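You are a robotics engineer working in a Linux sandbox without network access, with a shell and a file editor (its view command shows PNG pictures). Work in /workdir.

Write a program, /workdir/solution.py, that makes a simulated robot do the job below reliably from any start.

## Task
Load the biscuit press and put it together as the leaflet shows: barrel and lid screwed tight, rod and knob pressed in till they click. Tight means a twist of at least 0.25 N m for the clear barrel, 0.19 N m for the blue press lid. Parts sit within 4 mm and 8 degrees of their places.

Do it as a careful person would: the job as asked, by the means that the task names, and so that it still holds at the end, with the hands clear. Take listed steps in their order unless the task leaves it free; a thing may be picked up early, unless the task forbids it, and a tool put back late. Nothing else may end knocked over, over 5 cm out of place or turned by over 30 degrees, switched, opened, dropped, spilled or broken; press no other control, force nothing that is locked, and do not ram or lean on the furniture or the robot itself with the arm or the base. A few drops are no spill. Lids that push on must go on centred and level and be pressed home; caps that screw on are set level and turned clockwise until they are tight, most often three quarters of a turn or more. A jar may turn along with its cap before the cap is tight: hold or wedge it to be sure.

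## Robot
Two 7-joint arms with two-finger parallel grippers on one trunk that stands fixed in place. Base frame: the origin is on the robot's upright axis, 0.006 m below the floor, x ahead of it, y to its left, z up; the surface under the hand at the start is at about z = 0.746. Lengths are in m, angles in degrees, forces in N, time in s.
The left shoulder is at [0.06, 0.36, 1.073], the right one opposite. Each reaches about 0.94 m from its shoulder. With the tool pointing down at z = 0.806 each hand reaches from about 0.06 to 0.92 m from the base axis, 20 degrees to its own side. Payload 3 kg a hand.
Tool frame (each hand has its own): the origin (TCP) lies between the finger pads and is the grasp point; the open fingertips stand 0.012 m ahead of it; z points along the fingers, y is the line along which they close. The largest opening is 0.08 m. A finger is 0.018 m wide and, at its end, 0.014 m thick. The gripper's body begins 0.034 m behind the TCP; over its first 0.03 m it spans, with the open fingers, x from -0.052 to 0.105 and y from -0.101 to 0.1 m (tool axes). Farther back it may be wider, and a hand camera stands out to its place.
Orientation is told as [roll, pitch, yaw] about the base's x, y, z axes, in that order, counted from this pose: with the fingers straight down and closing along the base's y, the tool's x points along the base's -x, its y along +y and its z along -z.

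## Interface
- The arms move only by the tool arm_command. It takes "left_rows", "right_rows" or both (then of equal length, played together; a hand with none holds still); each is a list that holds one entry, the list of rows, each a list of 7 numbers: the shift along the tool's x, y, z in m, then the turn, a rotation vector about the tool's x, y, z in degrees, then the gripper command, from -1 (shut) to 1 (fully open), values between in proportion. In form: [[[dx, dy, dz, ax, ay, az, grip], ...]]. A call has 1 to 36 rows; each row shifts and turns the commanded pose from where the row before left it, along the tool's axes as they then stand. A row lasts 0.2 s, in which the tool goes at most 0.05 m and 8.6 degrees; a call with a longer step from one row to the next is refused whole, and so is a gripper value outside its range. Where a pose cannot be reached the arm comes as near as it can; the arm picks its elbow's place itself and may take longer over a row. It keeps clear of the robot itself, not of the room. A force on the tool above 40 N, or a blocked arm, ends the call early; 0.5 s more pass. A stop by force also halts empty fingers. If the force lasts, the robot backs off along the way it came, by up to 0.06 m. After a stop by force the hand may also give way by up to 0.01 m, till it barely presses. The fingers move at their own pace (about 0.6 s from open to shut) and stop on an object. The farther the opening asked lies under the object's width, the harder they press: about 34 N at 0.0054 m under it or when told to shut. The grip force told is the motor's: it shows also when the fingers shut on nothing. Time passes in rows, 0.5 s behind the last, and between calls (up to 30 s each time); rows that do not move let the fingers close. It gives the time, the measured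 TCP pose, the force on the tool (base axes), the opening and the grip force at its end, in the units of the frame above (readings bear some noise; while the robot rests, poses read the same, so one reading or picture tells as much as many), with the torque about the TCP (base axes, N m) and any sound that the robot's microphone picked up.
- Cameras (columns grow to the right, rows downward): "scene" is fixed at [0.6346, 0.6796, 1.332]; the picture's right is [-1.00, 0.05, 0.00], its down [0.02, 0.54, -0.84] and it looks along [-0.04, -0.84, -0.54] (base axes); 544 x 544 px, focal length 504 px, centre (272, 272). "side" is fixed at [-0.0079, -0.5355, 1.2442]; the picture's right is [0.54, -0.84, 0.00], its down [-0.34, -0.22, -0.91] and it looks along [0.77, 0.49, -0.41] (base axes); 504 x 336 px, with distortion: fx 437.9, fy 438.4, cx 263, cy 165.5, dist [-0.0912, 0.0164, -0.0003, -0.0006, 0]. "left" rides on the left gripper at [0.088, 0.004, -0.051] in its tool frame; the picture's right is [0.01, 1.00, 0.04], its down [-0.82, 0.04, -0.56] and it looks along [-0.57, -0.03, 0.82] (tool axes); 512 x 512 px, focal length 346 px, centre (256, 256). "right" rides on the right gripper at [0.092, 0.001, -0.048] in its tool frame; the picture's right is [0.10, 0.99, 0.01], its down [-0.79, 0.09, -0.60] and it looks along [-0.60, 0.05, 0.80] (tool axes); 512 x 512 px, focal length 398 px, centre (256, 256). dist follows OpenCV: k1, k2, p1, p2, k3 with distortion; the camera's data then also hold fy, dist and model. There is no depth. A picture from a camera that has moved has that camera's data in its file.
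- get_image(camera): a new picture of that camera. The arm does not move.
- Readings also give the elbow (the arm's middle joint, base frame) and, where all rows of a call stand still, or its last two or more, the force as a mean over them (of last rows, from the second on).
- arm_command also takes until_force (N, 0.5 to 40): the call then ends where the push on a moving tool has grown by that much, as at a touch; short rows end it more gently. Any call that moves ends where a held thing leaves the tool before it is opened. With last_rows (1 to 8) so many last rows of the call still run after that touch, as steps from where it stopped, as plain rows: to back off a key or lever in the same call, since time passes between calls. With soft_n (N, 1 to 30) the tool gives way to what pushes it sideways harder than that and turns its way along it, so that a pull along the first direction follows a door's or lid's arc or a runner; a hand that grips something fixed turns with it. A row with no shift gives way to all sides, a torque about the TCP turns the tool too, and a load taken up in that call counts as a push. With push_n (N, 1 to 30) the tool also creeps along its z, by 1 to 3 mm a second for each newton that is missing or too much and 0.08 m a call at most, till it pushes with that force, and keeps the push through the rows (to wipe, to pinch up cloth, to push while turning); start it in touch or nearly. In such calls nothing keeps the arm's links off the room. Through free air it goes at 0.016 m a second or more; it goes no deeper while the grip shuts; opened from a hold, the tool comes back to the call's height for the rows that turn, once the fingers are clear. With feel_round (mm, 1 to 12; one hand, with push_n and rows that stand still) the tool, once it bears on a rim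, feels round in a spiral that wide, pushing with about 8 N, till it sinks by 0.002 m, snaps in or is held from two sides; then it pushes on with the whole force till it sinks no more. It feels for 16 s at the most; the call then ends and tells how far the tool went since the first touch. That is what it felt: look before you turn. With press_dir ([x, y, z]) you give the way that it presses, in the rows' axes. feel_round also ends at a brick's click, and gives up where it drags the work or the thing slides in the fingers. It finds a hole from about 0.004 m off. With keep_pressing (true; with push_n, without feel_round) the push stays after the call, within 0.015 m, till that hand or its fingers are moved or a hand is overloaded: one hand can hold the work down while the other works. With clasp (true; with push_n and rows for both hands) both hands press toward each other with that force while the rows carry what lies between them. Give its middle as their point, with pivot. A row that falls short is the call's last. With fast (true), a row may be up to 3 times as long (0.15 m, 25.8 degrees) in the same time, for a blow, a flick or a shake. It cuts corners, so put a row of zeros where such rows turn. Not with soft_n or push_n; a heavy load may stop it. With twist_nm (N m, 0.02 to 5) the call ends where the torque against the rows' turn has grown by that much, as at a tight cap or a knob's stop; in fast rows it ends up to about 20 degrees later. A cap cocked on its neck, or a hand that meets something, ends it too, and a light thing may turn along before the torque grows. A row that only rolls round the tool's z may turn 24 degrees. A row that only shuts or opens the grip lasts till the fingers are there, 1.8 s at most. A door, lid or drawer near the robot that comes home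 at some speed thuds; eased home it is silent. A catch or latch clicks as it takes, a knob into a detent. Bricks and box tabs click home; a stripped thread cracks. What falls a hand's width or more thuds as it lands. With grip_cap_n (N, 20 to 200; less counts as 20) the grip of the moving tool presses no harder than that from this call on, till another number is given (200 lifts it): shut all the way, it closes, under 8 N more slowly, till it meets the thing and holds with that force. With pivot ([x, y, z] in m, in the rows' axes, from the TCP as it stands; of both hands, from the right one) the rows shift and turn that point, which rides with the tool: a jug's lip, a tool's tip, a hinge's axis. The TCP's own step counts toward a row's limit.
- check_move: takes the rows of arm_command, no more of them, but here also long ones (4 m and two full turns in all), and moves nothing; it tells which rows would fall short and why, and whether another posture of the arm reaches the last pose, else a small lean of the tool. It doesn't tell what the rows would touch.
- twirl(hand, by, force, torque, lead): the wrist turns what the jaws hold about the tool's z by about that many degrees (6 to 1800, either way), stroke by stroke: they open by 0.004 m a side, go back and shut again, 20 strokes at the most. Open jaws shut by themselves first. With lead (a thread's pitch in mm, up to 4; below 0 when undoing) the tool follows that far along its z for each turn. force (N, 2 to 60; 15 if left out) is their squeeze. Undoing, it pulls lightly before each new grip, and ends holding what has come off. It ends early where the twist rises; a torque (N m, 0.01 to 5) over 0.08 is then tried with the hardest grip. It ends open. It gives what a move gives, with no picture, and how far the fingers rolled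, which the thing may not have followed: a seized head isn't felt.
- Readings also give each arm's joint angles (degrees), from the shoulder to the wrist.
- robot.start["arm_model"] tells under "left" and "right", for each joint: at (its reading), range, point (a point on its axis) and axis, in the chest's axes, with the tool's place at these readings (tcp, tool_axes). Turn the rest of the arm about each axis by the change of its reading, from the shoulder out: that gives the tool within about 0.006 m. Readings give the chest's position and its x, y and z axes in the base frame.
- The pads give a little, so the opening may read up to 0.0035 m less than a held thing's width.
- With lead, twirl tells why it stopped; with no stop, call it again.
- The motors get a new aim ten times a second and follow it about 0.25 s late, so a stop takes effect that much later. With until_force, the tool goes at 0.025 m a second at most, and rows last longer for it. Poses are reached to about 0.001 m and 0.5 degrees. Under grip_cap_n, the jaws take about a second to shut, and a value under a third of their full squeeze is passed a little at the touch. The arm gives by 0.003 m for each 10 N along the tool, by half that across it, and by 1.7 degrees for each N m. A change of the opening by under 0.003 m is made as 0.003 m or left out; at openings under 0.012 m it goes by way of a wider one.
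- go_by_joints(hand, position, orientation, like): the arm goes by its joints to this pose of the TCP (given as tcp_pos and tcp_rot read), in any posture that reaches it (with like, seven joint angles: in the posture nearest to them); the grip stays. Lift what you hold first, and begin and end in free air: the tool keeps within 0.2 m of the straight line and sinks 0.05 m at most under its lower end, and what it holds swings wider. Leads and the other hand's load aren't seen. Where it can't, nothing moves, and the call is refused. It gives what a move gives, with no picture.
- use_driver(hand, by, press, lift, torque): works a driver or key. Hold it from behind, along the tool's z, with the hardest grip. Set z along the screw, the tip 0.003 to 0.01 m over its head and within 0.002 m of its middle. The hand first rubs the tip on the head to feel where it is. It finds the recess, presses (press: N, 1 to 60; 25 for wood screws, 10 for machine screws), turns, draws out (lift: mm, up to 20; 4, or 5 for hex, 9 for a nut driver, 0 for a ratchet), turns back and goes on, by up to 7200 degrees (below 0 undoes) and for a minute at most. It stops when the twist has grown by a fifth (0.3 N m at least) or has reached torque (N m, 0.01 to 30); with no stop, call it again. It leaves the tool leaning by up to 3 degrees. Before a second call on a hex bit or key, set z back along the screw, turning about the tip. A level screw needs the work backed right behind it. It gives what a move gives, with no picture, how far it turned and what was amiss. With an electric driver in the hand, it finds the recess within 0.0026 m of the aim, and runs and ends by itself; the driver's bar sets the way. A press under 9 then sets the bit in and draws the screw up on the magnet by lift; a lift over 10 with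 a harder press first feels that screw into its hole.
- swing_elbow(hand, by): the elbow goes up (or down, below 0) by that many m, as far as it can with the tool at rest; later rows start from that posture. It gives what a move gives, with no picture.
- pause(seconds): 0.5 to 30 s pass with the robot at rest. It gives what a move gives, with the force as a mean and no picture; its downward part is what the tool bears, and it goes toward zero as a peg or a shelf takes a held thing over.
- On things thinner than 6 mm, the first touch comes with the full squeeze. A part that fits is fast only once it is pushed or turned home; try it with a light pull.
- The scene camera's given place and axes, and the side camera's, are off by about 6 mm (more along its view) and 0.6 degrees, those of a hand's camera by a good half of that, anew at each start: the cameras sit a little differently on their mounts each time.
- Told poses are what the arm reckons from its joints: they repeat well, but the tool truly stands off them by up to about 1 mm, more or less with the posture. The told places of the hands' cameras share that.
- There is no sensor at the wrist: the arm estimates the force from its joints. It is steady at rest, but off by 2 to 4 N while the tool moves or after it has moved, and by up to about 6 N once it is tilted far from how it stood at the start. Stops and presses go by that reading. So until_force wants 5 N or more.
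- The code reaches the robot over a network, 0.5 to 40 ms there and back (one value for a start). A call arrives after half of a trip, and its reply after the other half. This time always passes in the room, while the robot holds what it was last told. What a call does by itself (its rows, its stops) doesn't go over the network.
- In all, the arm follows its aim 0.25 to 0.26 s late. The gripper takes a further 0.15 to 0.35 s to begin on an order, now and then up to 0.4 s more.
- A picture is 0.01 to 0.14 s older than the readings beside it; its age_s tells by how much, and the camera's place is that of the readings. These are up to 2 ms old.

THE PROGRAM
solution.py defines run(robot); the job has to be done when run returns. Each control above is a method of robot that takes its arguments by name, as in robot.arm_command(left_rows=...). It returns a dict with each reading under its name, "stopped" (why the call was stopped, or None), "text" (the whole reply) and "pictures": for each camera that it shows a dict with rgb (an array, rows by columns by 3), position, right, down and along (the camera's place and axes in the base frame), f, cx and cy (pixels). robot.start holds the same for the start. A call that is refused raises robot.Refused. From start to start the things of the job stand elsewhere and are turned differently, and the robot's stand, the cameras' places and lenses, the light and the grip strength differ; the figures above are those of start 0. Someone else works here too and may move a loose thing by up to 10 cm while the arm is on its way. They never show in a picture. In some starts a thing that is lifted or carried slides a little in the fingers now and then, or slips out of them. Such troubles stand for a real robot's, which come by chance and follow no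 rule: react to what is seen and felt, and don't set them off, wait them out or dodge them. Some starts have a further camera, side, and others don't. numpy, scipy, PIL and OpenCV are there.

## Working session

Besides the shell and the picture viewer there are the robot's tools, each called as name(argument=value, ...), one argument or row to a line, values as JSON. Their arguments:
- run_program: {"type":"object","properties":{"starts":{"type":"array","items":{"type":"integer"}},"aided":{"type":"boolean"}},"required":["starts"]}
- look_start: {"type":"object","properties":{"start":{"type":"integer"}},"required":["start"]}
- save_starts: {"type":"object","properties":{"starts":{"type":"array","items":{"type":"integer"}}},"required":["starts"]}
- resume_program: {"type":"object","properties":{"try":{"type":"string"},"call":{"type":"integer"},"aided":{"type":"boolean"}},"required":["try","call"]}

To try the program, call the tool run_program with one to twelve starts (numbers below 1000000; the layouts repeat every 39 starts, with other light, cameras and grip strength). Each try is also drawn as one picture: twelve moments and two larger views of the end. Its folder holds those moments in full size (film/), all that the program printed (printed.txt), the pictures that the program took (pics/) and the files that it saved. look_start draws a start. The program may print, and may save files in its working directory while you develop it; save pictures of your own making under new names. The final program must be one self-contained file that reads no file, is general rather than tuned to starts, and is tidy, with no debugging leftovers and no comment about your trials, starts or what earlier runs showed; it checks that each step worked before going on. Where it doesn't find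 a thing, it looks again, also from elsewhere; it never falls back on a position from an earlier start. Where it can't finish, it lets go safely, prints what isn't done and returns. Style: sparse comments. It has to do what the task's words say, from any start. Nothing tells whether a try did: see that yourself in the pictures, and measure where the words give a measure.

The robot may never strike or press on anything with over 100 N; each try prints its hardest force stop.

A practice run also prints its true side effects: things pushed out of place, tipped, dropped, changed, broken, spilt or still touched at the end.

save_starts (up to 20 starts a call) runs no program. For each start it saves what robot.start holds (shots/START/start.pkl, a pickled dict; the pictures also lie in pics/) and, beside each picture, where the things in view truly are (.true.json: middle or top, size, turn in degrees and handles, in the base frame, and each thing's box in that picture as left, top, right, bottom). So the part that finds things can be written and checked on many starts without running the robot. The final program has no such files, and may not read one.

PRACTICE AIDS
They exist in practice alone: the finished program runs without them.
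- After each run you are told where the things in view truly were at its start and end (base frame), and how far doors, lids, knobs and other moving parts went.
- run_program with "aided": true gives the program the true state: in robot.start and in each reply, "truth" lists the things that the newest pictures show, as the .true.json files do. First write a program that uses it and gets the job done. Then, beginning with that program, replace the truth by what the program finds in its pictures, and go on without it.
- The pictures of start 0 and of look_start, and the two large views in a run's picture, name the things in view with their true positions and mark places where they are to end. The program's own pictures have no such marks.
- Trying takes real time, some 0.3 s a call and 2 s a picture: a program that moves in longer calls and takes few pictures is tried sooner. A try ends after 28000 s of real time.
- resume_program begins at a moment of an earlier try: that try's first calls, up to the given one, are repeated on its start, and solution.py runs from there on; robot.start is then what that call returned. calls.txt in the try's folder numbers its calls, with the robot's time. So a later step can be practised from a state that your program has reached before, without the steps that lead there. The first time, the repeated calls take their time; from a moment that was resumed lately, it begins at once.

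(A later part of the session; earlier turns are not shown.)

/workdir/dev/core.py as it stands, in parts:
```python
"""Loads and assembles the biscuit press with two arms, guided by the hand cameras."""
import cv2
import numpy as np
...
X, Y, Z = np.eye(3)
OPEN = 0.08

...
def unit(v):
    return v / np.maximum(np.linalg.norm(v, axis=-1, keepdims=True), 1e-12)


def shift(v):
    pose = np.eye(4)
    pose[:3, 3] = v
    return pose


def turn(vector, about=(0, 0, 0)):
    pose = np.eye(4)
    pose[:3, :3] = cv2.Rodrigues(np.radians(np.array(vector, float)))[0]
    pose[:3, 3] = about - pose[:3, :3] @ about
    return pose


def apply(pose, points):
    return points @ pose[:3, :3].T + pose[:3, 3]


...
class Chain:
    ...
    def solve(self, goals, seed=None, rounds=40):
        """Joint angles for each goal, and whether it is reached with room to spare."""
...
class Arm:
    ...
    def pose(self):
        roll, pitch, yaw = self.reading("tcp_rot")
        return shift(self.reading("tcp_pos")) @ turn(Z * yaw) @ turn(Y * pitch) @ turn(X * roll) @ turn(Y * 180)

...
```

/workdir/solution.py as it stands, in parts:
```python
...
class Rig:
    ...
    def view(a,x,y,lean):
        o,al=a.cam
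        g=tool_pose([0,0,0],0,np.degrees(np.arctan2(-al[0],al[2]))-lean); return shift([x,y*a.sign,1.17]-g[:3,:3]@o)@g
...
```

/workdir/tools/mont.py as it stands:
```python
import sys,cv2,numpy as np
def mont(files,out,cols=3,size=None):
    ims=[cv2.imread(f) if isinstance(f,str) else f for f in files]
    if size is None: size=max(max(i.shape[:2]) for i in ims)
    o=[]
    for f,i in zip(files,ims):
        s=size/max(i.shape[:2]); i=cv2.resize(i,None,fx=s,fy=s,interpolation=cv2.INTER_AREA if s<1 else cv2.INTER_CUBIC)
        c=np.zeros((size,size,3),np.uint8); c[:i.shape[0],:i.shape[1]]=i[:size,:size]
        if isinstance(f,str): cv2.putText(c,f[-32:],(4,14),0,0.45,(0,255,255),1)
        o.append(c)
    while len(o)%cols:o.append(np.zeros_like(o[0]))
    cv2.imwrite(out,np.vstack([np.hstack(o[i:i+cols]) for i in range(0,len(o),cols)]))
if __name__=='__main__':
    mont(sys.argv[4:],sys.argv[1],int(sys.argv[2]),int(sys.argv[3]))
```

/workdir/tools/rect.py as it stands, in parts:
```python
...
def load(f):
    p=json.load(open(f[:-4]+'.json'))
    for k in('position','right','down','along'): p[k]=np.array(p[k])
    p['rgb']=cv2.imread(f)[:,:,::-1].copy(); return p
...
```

View /tmp/m.png

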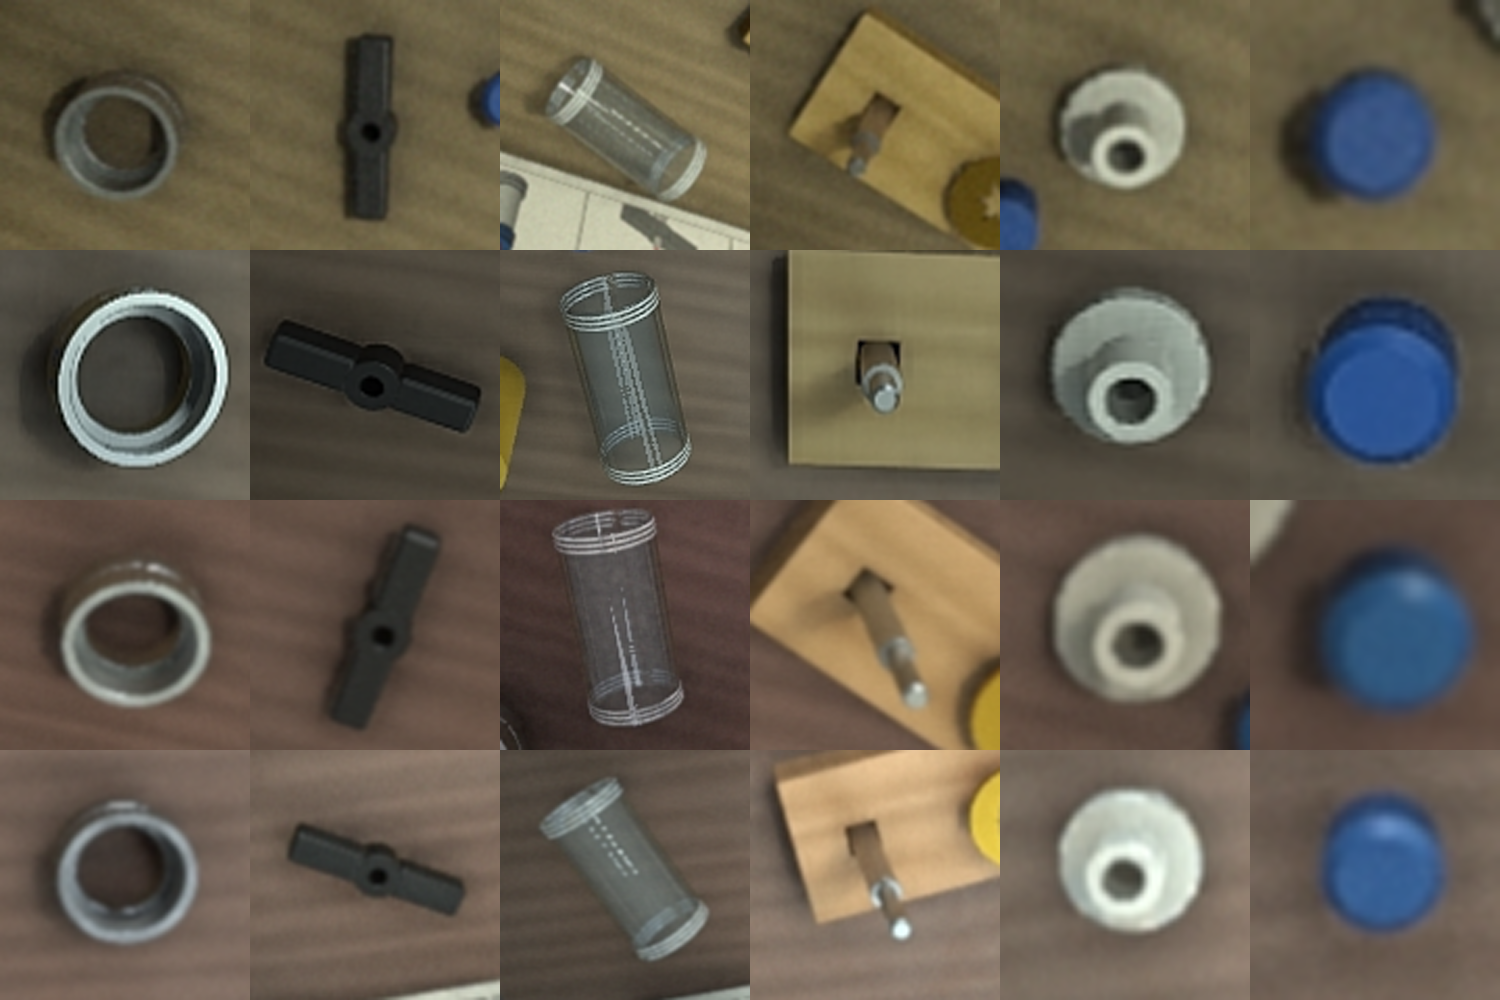

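```bash
cd /workdir && cat > dev/parts.py <<'E'
# Colour classes: ranges of log(red / green), log(blue / green) and log(brightness / the picture's median).
GREY = (-0.2, 0.2), (-0.25, 0.2), (-0.9, 1.5)
CLEAR = (-0.15, 0.18), (-0.22, 0.15), (-0.6, 0.7)
WHITE = (-0.16, 0.18), (-0.28, 0.15), (-0.15, 1.5)
BLACK = (-0.2, 0.2), (-0.22, 0.2), (-2.5, -0.05)
GOLD = (-0.08, 0.55), (-2.2, -0.25), (-1.4, 1.5)
TAN = (0, 0.45), (-1.3, -0.25), (-0.7, 1.2)
RED = (0.45, 2.2), (-1.2, 0.35), (-1.8, 0.8)
BLUE = (-1.2, -0.08), (0.15, 1), (-1.4, 1)
MIRROR = (-0.2, 0.45), (-0.7, 0.2), (-1, 1.5)

# Nominal shapes in mm, as tubes (inner radius, outer radius, bottom, top); one common scale is measured.
SHAPES = {
    "foot": dict(tubes=[(24.8, 29, 0, 25)], colour=GREY),
    "disc": dict(tubes=[(0, 24, 0, 3)], colour=GOLD, stand=31),
    "barrel": dict(tubes=[(0, 23, 0, 100), (0, 23.8, 0.5, 9), (0, 23.8, 91, 99.5)], colour=CLEAR),
    "dough": dict(tubes=[(0, 19.5, 0, 80)], colour=TAN),
    "piston": dict(tubes=[(0, 20.25, 0, 12), (6, 10, 12, 28)], colour=WHITE),
    "rod": dict(tubes=[(0, 5.7, 0, 64), (0, 4, 64, 92)], colour=MIRROR, stand=4),
    "lid": dict(tubes=[(7, 29, 0, 26)], colour=BLUE),
    "collar": dict(tubes=[(6.7, 12, 0, 18)], colour=RED),
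    "handle": dict(tubes=[(4.7, 11, 0, 16)], colour=BLACK, bar=(42, 8, 7)),
    "knob": dict(tubes=[(0, 12, 0, 19)], colour=BLUE),
}


class Part:
    """A part of the press. Its pose is that of its middle, with z along its axis."""

    scale = 1.0

    def __init__(self, name, tubes, colour, stand=0, bar=None):
        self.name, self.colour, self.stand, self.bar = name, colour, stand, bar
        self.tubes = np.array(tubes, float)
        self.tubes[:, 2:] -= self.tubes[:, 3].max() / 2
        self.pose = None

    @property
    def centre(self):
        return self.pose[:3, 3].copy()

    @property
    def length(self):
        return mm(2 * self.tubes[:, 3].max())

    @property
    def radius(self):
        return mm(self.tubes[:, 1].max())

    def holds(self, local, margin):
        """Which points (nominal mm, in the part's frame) lie in the part grown by the margin."""
        spread, height = np.hypot(local[..., 0], local[..., 1]), local[..., 2]
        inside = (np.abs(local) < np.add(self.bar, margin)).all(-1) if self.bar else False
        for inner, outer, bottom, top in self.tubes + np.array([-1, 1, -1, 1]) * margin:
            inside = inside | (spread > inner) & (spread < outer) & (height > bottom) & (height < top)
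        return inside

    def hides(self, points, eye, pose, margin=-0.25):
        local, eye = (apply(np.linalg.inv(pose), p) / mm(1) for p in (points, eye))
        steps = np.linspace(0.8, 10, 40)[:, None, None] ** 2
        return self.holds(local + unit(eye - local) * steps, margin).any(0)

    def outline(self, pose, eye, spacing):
        """Points and directions of the edges that show from the eye."""
        toward = apply(np.linalg.inv(pose), eye) / mm(1)
        points, tangents = [], []

        def line(a, b):
            count = max(2, int(np.linalg.norm(b - a) / spacing))
            points.append(np.linspace(a, b, 2 * count + 1)[1::2])
            tangents.append(np.tile(unit(b - a), (count, 1)))

        for inner, outer, bottom, top in self.tubes:
            for radius in filter(None, (inner, outer)):
                spokes = circle(np.linspace(0, 360, max(12, int(6.3 * radius / spacing)), endpoint=False))
                points += [radius * spokes + Z * bottom, radius * spokes + Z * top]
                tangents += [np.cross(Z, spokes)] * 2
            spread = np.hypot(*toward[:2])
            if spread > outer:
                for side in circle(np.degrees(np.arctan2(toward[1], toward[0]) + np.arccos(outer / spread) * np.array([-1, 1]))):
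                    line(outer * side + Z * bottom, outer * side + Z * top)
        if self.bar:
            box = corners(np.negative(self.bar), self.bar)
            for a, b in itertools.combinations(box, 2):
                if (a != b).sum() == 1:
                    line(a, b)
        points, tangents = apply(pose, mm(np.concatenate(points))), np.concatenate(tangents) @ pose[:3, :3].T
        shown = np.linalg.norm(np.cross(tangents, unit(eye - points)), axis=1) > 0.3
        if self.colour is not CLEAR:
            shown &= ~self.hides(points, eye, pose)
        return points[shown], tangents[shown]

    def surface(self, pose=None):
        """Points spread over the outside."""
        points = [corners(np.negative(self.bar), self.bar) * [share, 1, 1] for share in np.linspace(0.3, 1, 5) if self.bar]
        for _, outer, bottom, top in self.tubes:
            rim = outer * circle(np.linspace(0, 360, int(outer) + 4, endpoint=False))
            points += [rim + Z * height for height in np.linspace(bottom, top, int((top - bottom) / 9) + 2)]
        return apply(self.pose if pose is None else pose, mm(np.concatenate(points)))

    def patch(self, pose):
        """Points that show the part's colour from above."""
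        inner, outer, bottom, top = self.tubes[0]
        if self.bar or abs(pose[2, 2]) < 0.7:
            return apply(pose, mm(np.linspace(-0.7, 0.7, 12)[:, None] * (X * self.bar[0] if self.bar else Z * -bottom)))
        height = top if pose[2, 2] > 0 else bottom
        return apply(pose, mm(circle(np.arange(0, 360, 30)) * max(0.7 * outer, (inner + outer) / 2) + Z * height))


def mm(nominal):
    return nominal * Part.scale / 1000


def circle(angles):
    angles = np.radians(angles)
    return np.stack([np.cos(angles), np.sin(angles), 0 * angles], -1)


E
cat > dev/view.py <<'E'
def corners(low, high):
    return np.stack(np.meshgrid(*np.transpose([low, high])), -1).reshape(-1, 3)


def finger_boxes(width):
    """Opposite corners of the pads and of the fingers above them, in the tool frame."""
    boxes = np.array([[[-9, 0, -5], [9, 14, 12]], [[-10.5, 2, -34], [10.5, 25, -5]]]) / 1000 + Y * width / 2
    return np.sort(np.concatenate([boxes, boxes * [1, -1, 1]]), axis=1)


def sample(image, pixels):
    flat = np.zeros((pixels.size // 512 + 1, 256, 2), np.float32)
    flat.reshape(-1)[:pixels.size] = pixels.reshape(-1)
    values = cv2.remap(image, flat, None, cv2.INTER_LINEAR).reshape(-1, *image.shape[2:])
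    return values[:pixels.size // 2].reshape(pixels.shape[:-1] + image.shape[2:])


class View:
    """One picture of a hand camera. The error of its mount (shift and turn, tool axes) is shared with its other pictures."""

    def __init__(self, picture, tool, width, error):
        self.tool, self.width, self.error = tool, width, error
        self.told = shift(picture["position"])
        self.told[:3, :3] = np.transpose([picture["right"], picture["down"], picture["along"]])
        self.focal, self.centre = picture["f"], np.array([picture["cx"], picture["cy"]]) - 0.5
        self.image = np.asarray(picture["rgb"], np.float32)
        self.mount(error)
        self.free = np.zeros(self.image.shape[:2], np.float32)
        self.free[3:-3, 3:-3] = 1
        for low, high in finger_boxes(width):
            self.blank(apply(tool, corners(low - 0.003, high + 0.003)))

    def mount(self, error):
        self.position = self.told[:3, 3] + self.tool[:3, :3] @ error[:3]
        self.axes = (turn(self.tool[:3, :3] @ error[3:]) @ self.told)[:3, :3].T

    def project(self, points):
        local = (points - self.position) @ self.axes.T
        return self.focal * local[..., :2] / np.maximum(local[..., 2:], 0.005) + self.centre

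    def rays(self, pixels):
        return (pixels - self.centre) / self.focal @ self.axes[:2] + self.axes[2]

    def normals(self, points, tangents):
        along = unit(self.project(points + tangents * 1e-4) - self.project(points))
        return along[:, ::-1] * [1, -1]

    def blank(self, points):
        cv2.fillConvexPoly(self.free, cv2.convexHull(self.project(points).astype(np.int32)), 0)

    def sees(self, points):
        return sample(self.free, self.project(points)) > 0.99

    @functools.cached_property
    def hues(self):
        smooth = cv2.GaussianBlur(self.image, (0, 0), 1) + 8
        light = smooth.mean(2)
        return np.log(np.dstack([smooth[..., 0] / smooth[..., 1], smooth[..., 2] / smooth[..., 1], light / np.median(light[::4, ::4])]))

    def likeness(self, colour, pixels):
        low, high = np.transpose(colour).astype(np.float32)
        hues = sample(self.hues, pixels)
        beyond = np.maximum(low - hues, hues - high).clip(0) @ np.float32([12, 8, 3])
        return (1 - beyond).clip(0)

    @functools.cached_property
    def grain(self):
        """The doubled angle of the edges' normals, as vectors whose length saturates with contrast."""
        smooth = cv2.GaussianBlur(np.sqrt(self.image + 8), (0, 0), 1)
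        du, dv = cv2.Sobel(smooth, -1, 1, 0, scale=1 / 8), cv2.Sobel(smooth, -1, 0, 1, scale=1 / 8)
        uu, vv, uv = (cv2.GaussianBlur(product.mean(2), (0, 0), 0.8) for product in (du * du, dv * dv, du * dv))
        return np.dstack([uu - vv, 2 * uv]) / (uu + vv + 0.1 ** 2)[..., None]


def stereo(view, others):
    """Sweeps level planes through pictures taken side by side; gives the table's height and the points above it."""
    def detail(one):
        light = np.sqrt(one.image + 8)
        return cv2.GaussianBlur(light, (0, 0), 0.9) - cv2.GaussianBlur(light, (0, 0), 5)

    def height(index):
        return view.position[2] - 1 / (0.7 + 0.06 * index)

    def vertex(before, at, after):
        return np.clip((before - after) / (2 * (before + after - 2 * at) + 1e-6), -0.5, 0.5)

    def landing(pixels, level):
        rays = view.rays(pixels)
        return view.position + rays * ((level - view.position[2]) / rays[:, 2])[:, None]

    frame = np.float32([[128, 64], [384, 64], [384, 256], [128, 256]])
    levels = height(np.arange(135))
    own, details = detail(view), [detail(other) for other in others]
    costs = []
    for level in levels:
        cost, valid = 0, view.free
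        for other, image in zip(others, details):
            warp = cv2.getPerspectiveTransform(np.float32(other.project(landing(frame, level))), frame), own.shape[1::-1]
            cost = cost + cv2.absdiff(cv2.warpPerspective(image, *warp), own)
            valid = valid * cv2.warpPerspective(other.free, *warp, flags=cv2.INTER_NEAREST)
        costs.append(cv2.blur(cv2.transform(cost, np.ones((1, 3))) + 1000 * (1 - valid), (7, 7))[::2, ::2].copy())
    costs = np.array(costs)

    near = np.flatnonzero(np.abs(levels - TABLE) < 0.045)
    judged = costs[near].max(0) < 15
    votes = np.log(costs[near][:, judged] + 0.01).mean(1)
    top = 1 + votes[1:-1].argmin()
    table = height(near[top] + vertex(*votes[top - 1:top + 2]))

    best = 1 + costs[1:-1].argmin(0)
    around = np.take_along_axis(costs, best + np.arange(-1, 2)[:, None, None], 0)
    rival = np.where(np.abs(np.arange(len(levels), dtype=np.int16)[:, None, None] - np.int16(best)) > 3, costs, 99).min(0)
    sure = judged & (around[1] < 0.7 * rival) & (around[1] < 0.65 * costs[levels < table + 0.005].min(0))
    rows, columns = np.nonzero(cv2.filterSpeckles(np.int16(best * sure), 0, 14, 1)[0])
    level = height(best + vertex(*around))[rows, columns]
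    return table, landing(2.0 * np.stack([columns, rows], 1), level)


E
sed -i 's/^import cv2/import functools\nimport itertools\n\nimport cv2/; s/^OPEN = 0.08/OPEN = 0.08\nTABLE = 0.746/' dev/core.py
cat > /tmp/st.py <<'E'
import pickle,sys,time; sys.path.insert(0,'tools')
from mont import mont
for f in 'core parts view'.split(): exec(open(f'dev/{f}.py').read())
ims=[]
for s in range(129,137):
    V,T=pickle.load(open(f'runs/027_start{s}/survey.pkl','rb'))
    V=[View(v,v['tcp'],v['width'],np.zeros(6)) for v in V]
    zt=T['foot']['foot_top_z'][0]; res=[stereo(V[i],[V[i-1],V[i+1]]) for i in range(1,30,3)]
    pickle.dump(res,open(f'/tmp/st{s}.pkl','wb'))
    print(s,np.round([1000*(t-zt) for t,p in res],1))
    P=np.concatenate([p for t,p in res]); P=P[np.argsort(P[:,2])]
    im=np.zeros((400,400,3),np.uint8); i=((1.5-P[:,0])/.004).astype(int); j=((.8-P[:,1])/.004).astype(int); ok=(i>=0)&(i<400)&(j>=0)&(j<400)
    im[i[ok],j[ok]]=cv2.applyColorMap((np.sqrt(np.clip((P[ok,2]-zt)/.3,0,1))*255).astype(np.uint8),cv2.COLORMAP_JET)[:,0]
    for n in SHAPES: c=T[n]['centre']; cv2.circle(im,(int((.8-c[1])/.004),int((1.5-c[0])/.004)),1,(255,255,255),-1)
    ims.append(cv2.resize(im[70:320],None,fx=1.5,fy=1.5,interpolation=0))
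cv2.imwrite('/tmp/m.png',np.vstack([np.hstack(ims[i:i+3]) for i in (0,3)]))
E
python3 /tmp/st.py
```

```text
129 [ 9.8 -0.7  2.1 -0.2  0.9  9.8 -0.4 11.2  9.1  6.2]
130 [ 7.1 -3.9  4.4  1.  -2.8 -1.7 -2.4 -3.9 -7.9 -2.9]
131 [  4.2 -11.1  -0.9   1.1  -8.3   6.7   0.    7.2   5.5   2.7]
132 [ 5.4 -4.   4.1  3.4 -6.5  1.2  7.2  7.4 -0.5  2.9]
133 [12.  -4.1 10.9 10.1 -1.3  0.8 -2.   4.2 -3.5 -4.2]
134 [11.7 11.3 11.3 10.8  5.1  4.4  0.5  3.9  0.8 -0.5]
135 [ 1.5  0.6  1.5  0.1 -1.5 -4.5 -1.8 -1.4 -2.8 -2.8]
136 [ 5.5  0.9 10.   4.6 -1.2  1.4  1.   0.1  0.8  0.5]
```

View /tmp/m.png

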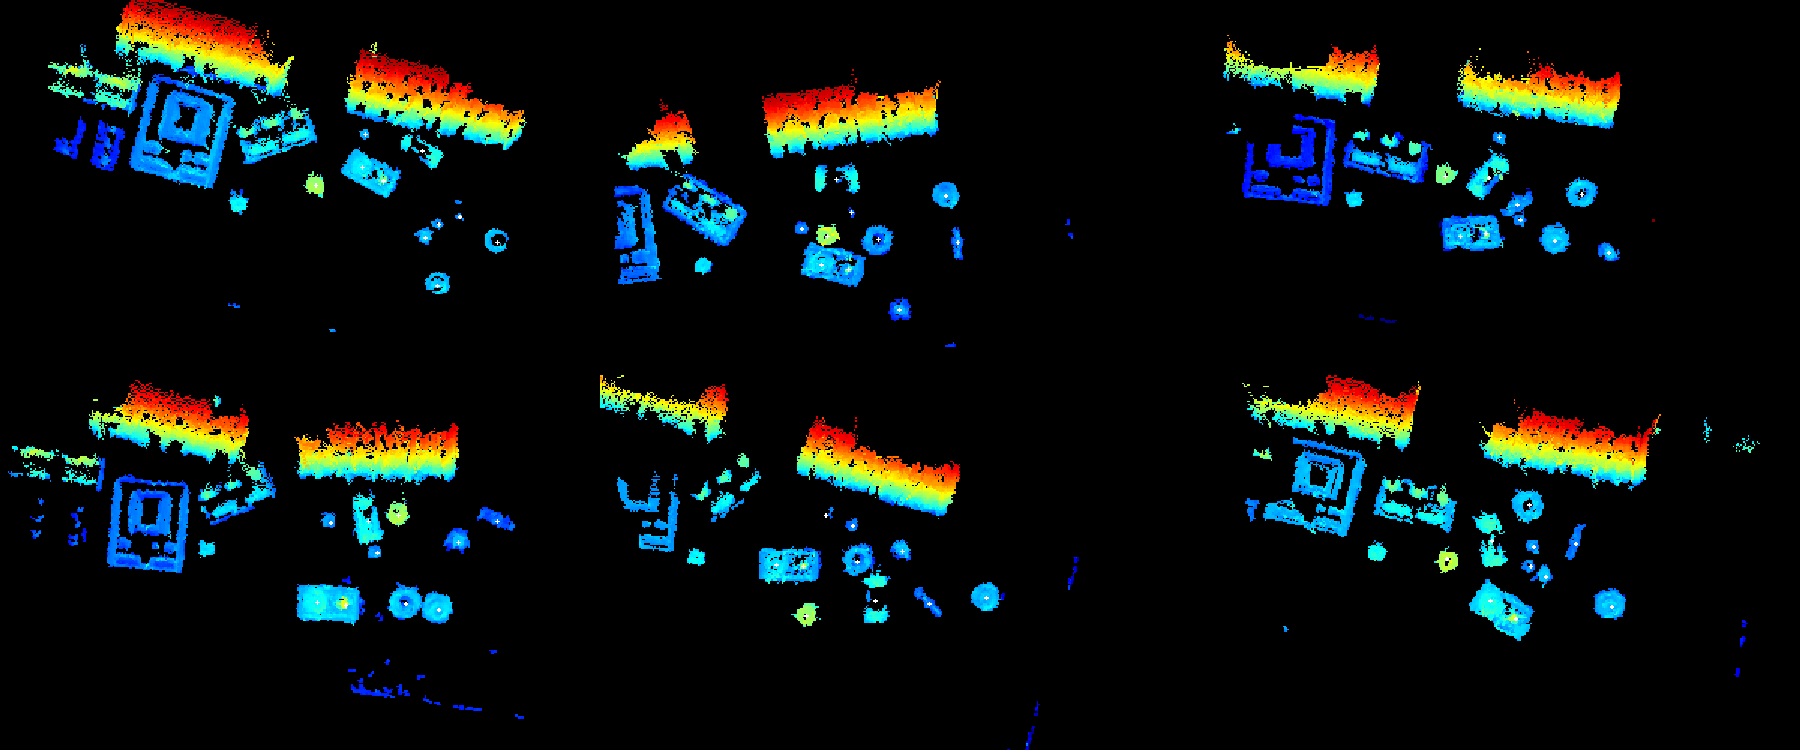

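```bash
cd /workdir && cat > dev/find.py <<'E'
def edges(part, pose, view, spacing, cover):
    points, tangents = part.outline(pose, view.position, spacing)
    shown = np.ones(len(points), bool)
    for other in cover:
        if other is not part and other.colour is not CLEAR:
            shown &= ~other.hides(points, view.position, other.pose)
    return points[shown], view.normals(points[shown], tangents[shown])


def match(part, pose, view, offsets, cover=()):
    """How well the picture shows the part at each offset from the pose, and how much of it is in sight there."""
    points, normals = edges(part, pose, view, 5, cover)
    if len(points) < 6:
        return np.zeros((2, len(offsets)))
    moves = np.float32(view.project(pose[:3, 3] + offsets) - view.project(pose[:3, 3]))[:, None]
    pixels = moves + np.float32(view.project(points))
    u, v = np.float32(normals.T)
    free = sample(view.free, pixels)
    grain = sample(view.grain, pixels)
    score = (free * (grain[..., 0] * (u * u - v * v) + grain[..., 1] * 2 * u * v)).sum(1) / (free.sum(1) + 2)
    pixels = moves + np.float32(view.project(part.patch(pose)))
    tint = np.maximum(view.likeness(part.colour, pixels), 0.5 - sample(view.free, pixels)).mean(1)
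    return score.clip(0) * np.minimum(1, tint / 0.6), np.clip(2.5 * free.mean(1) - 1, 0, 1)


def search(part, views, rests, cells, step=0.002):
    """The best-matching poses of a part, among the resting poses put on each of the cells."""
    reach = np.arange(-11, 12) * step
    offsets = np.stack(np.meshgrid(reach, reach, [0]), -1).reshape(-1, 3)
    likely = np.zeros(len(cells), bool)
    for view in views:
        pixels = view.project(cells + rests[0][:3, 3] + Z * part.length / 4)
        likely |= view.likeness(part.colour, pixels) * sample(view.free, pixels) > 0.7
    found = []
    for tile in np.unique(np.round(cells[likely] / (18 * step)), axis=0) * 18 * step:
        near = [view for view in views if view.sees(tile + rests[0][:3, 3] + offsets[::37]).any()]
        for rest in rests:
            total, weight, sharp = 0, 0.7, 0
            for view in near:
                score, sight = match(part, shift(tile) @ rest, view, offsets)
                total += sight * cv2.dilate(score.reshape(23, 23), np.ones((5, 5))).ravel()
                sharp += sight * score
                weight += sight
            if near:
                score = (0.8 * total + 0.2 * sharp) / weight
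                found.append((score.max(), shift(tile + offsets[score.argmax()]) @ rest))
    return sorted(found, key=lambda item: -item[0])


def nearest_edges(view, pixels, normals, reach):
    """How far along each normal the picture's edge lies, and how clear it is."""
    steps = np.arange(-reach - 2, reach + 2.1, 0.5)
    across = pixels[:, None] + steps[:, None] * normals[:, None]
    along = normals[:, None, ::-1] * [1, -1]
    profile = sum(sample(view.image, across + along * side) for side in (-2, -1, 0, 1, 2)) / 5
    slope = np.linalg.norm(ndimage.gaussian_filter1d(profile, 1.3, axis=1, order=1, mode="nearest"), axis=2)
    before, at, after = slope[:, :-2], slope[:, 1:-1], slope[:, 2:]
    clarity = at ** 2 / (at ** 2 + 3 ** 2 + 0.1 * at.max(1, keepdims=True) ** 2) * (at >= before) * (at > after)
    pick = np.arange(len(pixels)), (clarity * np.exp(-(steps[1:-1] / reach) ** 2)).argmax(1)
    distance = steps[1:-1][pick[1]] + 0.5 * vertex(-before[pick], -at[pick], -after[pick])
    return distance, clarity[pick] * (sample(view.free, across).min(1) > 0.99)


def fit(parts, views, freedom, slack=(0, 0), axes=np.eye(3), cover=(), reaches=(6, 4, 3, 2, 2)):
    """Draws a rigid group of (part, pose) onto the edges in the views.

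    freedom: expected spread of its shift (3) and turn (3) about the axes, and of its scale; slack: of the cameras' mounts.
    Returns the group's motion, its change of scale and the change of the last view's mount."""
    mounts = [id(view.error) for view in views]
    spread = np.concatenate([freedom, *[np.repeat(slack, 3)] * len(views)])
    centre = parts[0][1][:3, 3]
    state = np.zeros(len(spread))

    def motion():
        return shift(axes @ state[:3]) @ turn(axes @ state[3:6], centre)

    for reach in reaches:
        grow = shift(centre) @ np.diag([*[1 + state[6]] * 3, 1]) @ shift(-centre)
        rows, gaps, weights = [], [], []
        for view in views:
            own = slice(7 + 6 * mounts.index(id(view.error)), 13 + 6 * mounts.index(id(view.error)))
            view.mount(view.error + state[own])
            for part, pose in parts:
                points, normals = edges(part, motion() @ grow @ pose, view, 1.5, cover)
                pixels = view.project(points)
                gap, clarity = nearest_edges(view, pixels, normals, reach)
                sight, arm = points - view.position, points - centre
                rate = view.focal * normals @ view.axes[:2] - np.outer((normals * (pixels - view.centre)).sum(1), view.axes[2])
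                rate /= np.maximum(sight @ view.axes[2], 0.005)[:, None]
                row = np.zeros((len(points), len(state)))
                row[:, :7] = np.column_stack([rate @ axes, np.radians(np.cross(arm, rate)) @ axes, (arm * rate).sum(1)])
                row[:, own] = -np.hstack([rate @ view.tool[:3, :3], np.radians(np.cross(sight, rate)) @ view.tool[:3, :3]])
                rows.append(row * spread), gaps.append(gap + row @ state), weights.append(clarity)
        rows, gaps, weights = map(np.concatenate, (rows, gaps, weights))
        solution = np.divide(state, spread, out=np.zeros(len(state)), where=spread > 0)
        for width in np.geomspace(reach, 0.5, 7):
            trust = rows.T * weights / (1 + ((gaps - rows @ solution) / width) ** 2) ** 2
            solution = np.linalg.solve(trust @ rows + np.eye(len(state)), trust @ gaps)
        state = solution * spread
    return motion(), state[6], state[own]


E
python3 - <<'E'
s=open('/workdir/dev/view.py').read()
a=s.index('    def vertex('); b=s.index('    def landing')
s=s[:a]+s[b:]
s=s.replace('class View:','''def vertex(before, at, after):
    """Where between three samples their parabola is lowest."""
    return np.clip((before - after) / (2 * (before + after - 2 * at) + 1e-6), -0.5, 0.5)


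class View:''')
open('/workdir/dev/view.py','w').write(s)
E
cat > /tmp/se.py <<'E'
import pickle,sys,time; sys.path.insert(0,'tools')
for f in 'core parts view find'.split(): exec(open(f'dev/{f}.py').read())
cv2.setNumThreads(1)
np.set_printoptions(precision=1,suppress=True,linewidth=200)
for s in map(int,sys.argv[1:]):
    V,T=pickle.load(open(f'runs/027_start{s}/survey.pkl','rb')); E=dict(left=np.zeros(6),right=np.zeros(6))
    V=[View(v,v['tcp'],v['width'],E[v['hand']]) for v in V][1::3]
    zt=T['foot']['foot_top_z'][0]; res=pickle.load(open(f'/tmp/st{s}.pkl','rb')); table=np.median([t for t,p in res]); kt=(T['barrel']['size'][2]+T['rod']['size'][2]+T['dough']['size'][2]+T['handle']['size'][0])/.356
    cells=np.stack(np.meshgrid(np.arange(.24,1,.008),np.arange(-.65,.65,.008),[0]),-1).reshape(-1,3)
    P=np.concatenate([p-Z*t for t,p in res])
    from scipy.spatial import cKDTree
    near=cKDTree(P[P[:,2]<.1,:2]).query(cells[:,:2])[0]<.04; tall=cKDTree(P[P[:,2]>.115,:2]).query(cells[:,:2])[0]<.05
    cells=cells[near&~tall]; Part.scale=1.
    print('==',s,'table err',round(1000*(table-zt),1),'k',round(kt,3))
    for n in 'lid dough foot piston disc knob collar handle barrel rod'.split():
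        t0=time.time(); p=Part(n,**SHAPES[n])
        if n=='barrel': rests=[shift(Z*(table+p.radius))@turn(Z*y)@turn(Y*90) for y in range(0,180,10)]
        else: rests=[shift(Z*(table+p.length/2+mm(p.stand)))@turn(Z*y) for y in (range(0,180,10) if p.bar else [0])]
        f=search(p,V,rests,cells); c=np.array(T[n]['centre'])
        good=[a for a,b in f if np.linalg.norm((b[:3,3]-c)[:2])<.012]; bad=[(a,b) for a,b in f if np.linalg.norm((b[:3,3]-c)[:2])>.02]
        t1=time.time(); pose=f[0][1]; vs=[v for v in V if v.sees(pose[:3,3])]
        m,dk,_=fit([(p,pose)],vs,[.01,.01,.01,0,0,8*(len(rests)>1),.05],(.002,.25))
        pose=m@pose; k=Part.scale*(1+dk)
        print(f'{n:7} n={len(vs)} true {max(good,default=0):.2f} false {bad[0][0] if bad else 0:.2f}',1000*(pose[:3,3]-c),f'k {100*(k/kt-1):.1f}%  t {t1-t0:.1f} {time.time()-t1:.1f}')
        if n=='lid': Part.scale=k; table=pose[2,3]-p.length/2
        for v in V: v.mount(v.error)
E
OMP_NUM_THREADS=1 python3 /tmp/se.py 129 130 > /tmp/a.txt & OMP_NUM_THREADS=1 python3 /tmp/se.py 131 134; wait; cat /tmp/a.txt
```

```text
== 131 table err 1.9 k 1.0
lid     n=5 true 0.70 false 0.11 [-1.   1.   0.2] k -3.6%  t 0.4 0.0
dough   n=4 true 0.59 false 0.28 [-1.7  4.1 -5.1] k -1.7%  t 0.4 0.0
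foot    n=5 true 0.72 false 0.43 [-0.3 -2.4  0.5] k -1.0%  t 2.3 0.1
piston  n=4 true 0.66 false 0.25 [-0.8 -0.7 -1.6] k -0.3%  t 1.9 0.0
disc    n=5 true 0.71 false 0.29 [-0.8  0.  -1.3] k -1.0%  t 0.4 0.0
knob    n=4 true 0.63 false 0.24 [-0.   1.5 -2.6] k -2.1%  t 0.1 0.0
collar  n=4 true 0.60 false 0.24 [-1.3  0.6 -0.7] k -5.3%  t 0.1 0.0
handle  n=5 true 0.58 false 0.30 [0.4 2.3 0.9] k -2.8%  t 41.4 0.1
barrel  n=6 true 0.36 false 0.25 [-1.4  2.6 -1.3] k -0.0%  t 63.9 0.1
rod     n=4 true 0.27 false 0.26 [ 1.6  1.7 -2.4] k 0.6%  t 1.9 0.0
== 134 table err 4.7 k 1.056
lid     n=5 true 0.72 false 0.16 [ 1.1  3.7 -0.5] k -2.6%  t 0.3 0.0
dough   n=4 true 0.67 false 0.18 [-0.3  0.8 -2.1] k -0.7%  t 0.4 0.0
foot    n=4 true 0.64 false 0.28 [ 7.1 -0.6 -4.2] k -7.3%  t 2.3 0.0
piston  n=4 true 0.60 false 0.25 [-1.2  1.4 -2.5] k 0.6%  t 1.8 0.0
disc    n=5 true 0.67 false 0.30 [-2.1  1.9  1.3] k -0.8%  t 0.3 0.0
knob    n=4 true 0.58 false 0.24 [-1.5  1.1 -2.9] k -1.9%  t 0.1 0.0
collar  n=5 true 0.57 false 0.19 [ 0.4  2.1 -0.3] k -3.3%  t 0.1 0.0
handle  n=5 true 0.52 false 0.26 [1.8 4.5 1. ] k -3.9%  t 40.1 0.1
barrel  n=5 true 0.37 false 0.25 [ 2.5  7.  -4.6] k -0.3%  t 61.8 0.1
rod     n=2 true 0.26 false 0.27 [ 370.5 -334.7   -3.5] k -5.0%  t 1.9 0.0
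== 129 table err 4.1 k 0.941
lid     n=2 true 0.54 false 0.06 [ 2.4 -0.3  3.4] k -3.0%  t 0.2 0.0
dough   n=5 true 0.67 false 0.27 [-1.3 -1.4 -0.6] k -2.4%  t 1.4 0.0
foot    n=2 true 0.56 false 0.35 [ 1.9 -0.   4.7] k -1.4%  t 2.4 0.0
piston  n=4 true 0.65 false 0.23 [ 0.7 -1.1 -2. ] k -0.3%  t 2.2 0.0
disc    n=5 true 0.73 false 0.56 [ 0.3 -1.7  0.8] k -0.2%  t 1.3 0.0
knob    n=4 true 0.65 false 0.25 [ 1.   0.4 -0.9] k -3.2%  t 0.0 0.0
collar  n=4 true 0.63 false 0.32 [ 1.5 -0.6  3.5] k -4.7%  t 0.2 0.0
handle  n=3 true 0.53 false 0.32 [-0.5  3.   4.9] k -3.8%  t 41.0 0.0
barrel  n=3 true 0.36 false 0.36 [ 55.5 642.7   6.5] k -5.1%  t 61.8 0.0
rod     n=5 true 0.31 false 0.27 [ 1.6 -0.4  5.1] k -1.3%  t 2.1 0.0
== 130 table err -2.6 k 1.022
lid     n=5 true 0.74 false 0.25 [2.  2.6 0.1] k -3.4%  t 0.3 0.0
dough   n=6 true 0.66 false 0.28 [-0.3  1.5 -2.4] k -1.0%  t 1.5 0.0
foot    n=4 true 0.71 false 0.49 [ 0.8  2.6 -0.9] k -1.5%  t 2.4 0.0
piston  n=2 true 0.58 false 0.26 [-1.   0.8 -3.3] k -0.0%  t 2.0 0.0
disc    n=4 true 0.74 false 0.39 [1.5 0.2 0.4] k -2.8%  t 1.3 0.0
knob    n=5 true 0.66 false 0.25 [-0.4  1.3 -4.1] k -2.6%  t 0.1 0.0
collar  n=5 true 0.65 false 0.23 [ 0.4  0.3 -0.5] k -4.6%  t 0.1 0.0
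handle  n=5 true 0.51 false 0.31 [ 1.3  0.4 -2. ] k -2.9%  t 41.0 0.1
barrel  n=5 true 0.52 false 0.33 [-0.8  1.1 -1.1] k -0.9%  t 63.7 0.1
rod     n=4 true 0.30 false 0.28 [-0.9  3.  -2.8] k -0.1%  t 1.7 0.0
```

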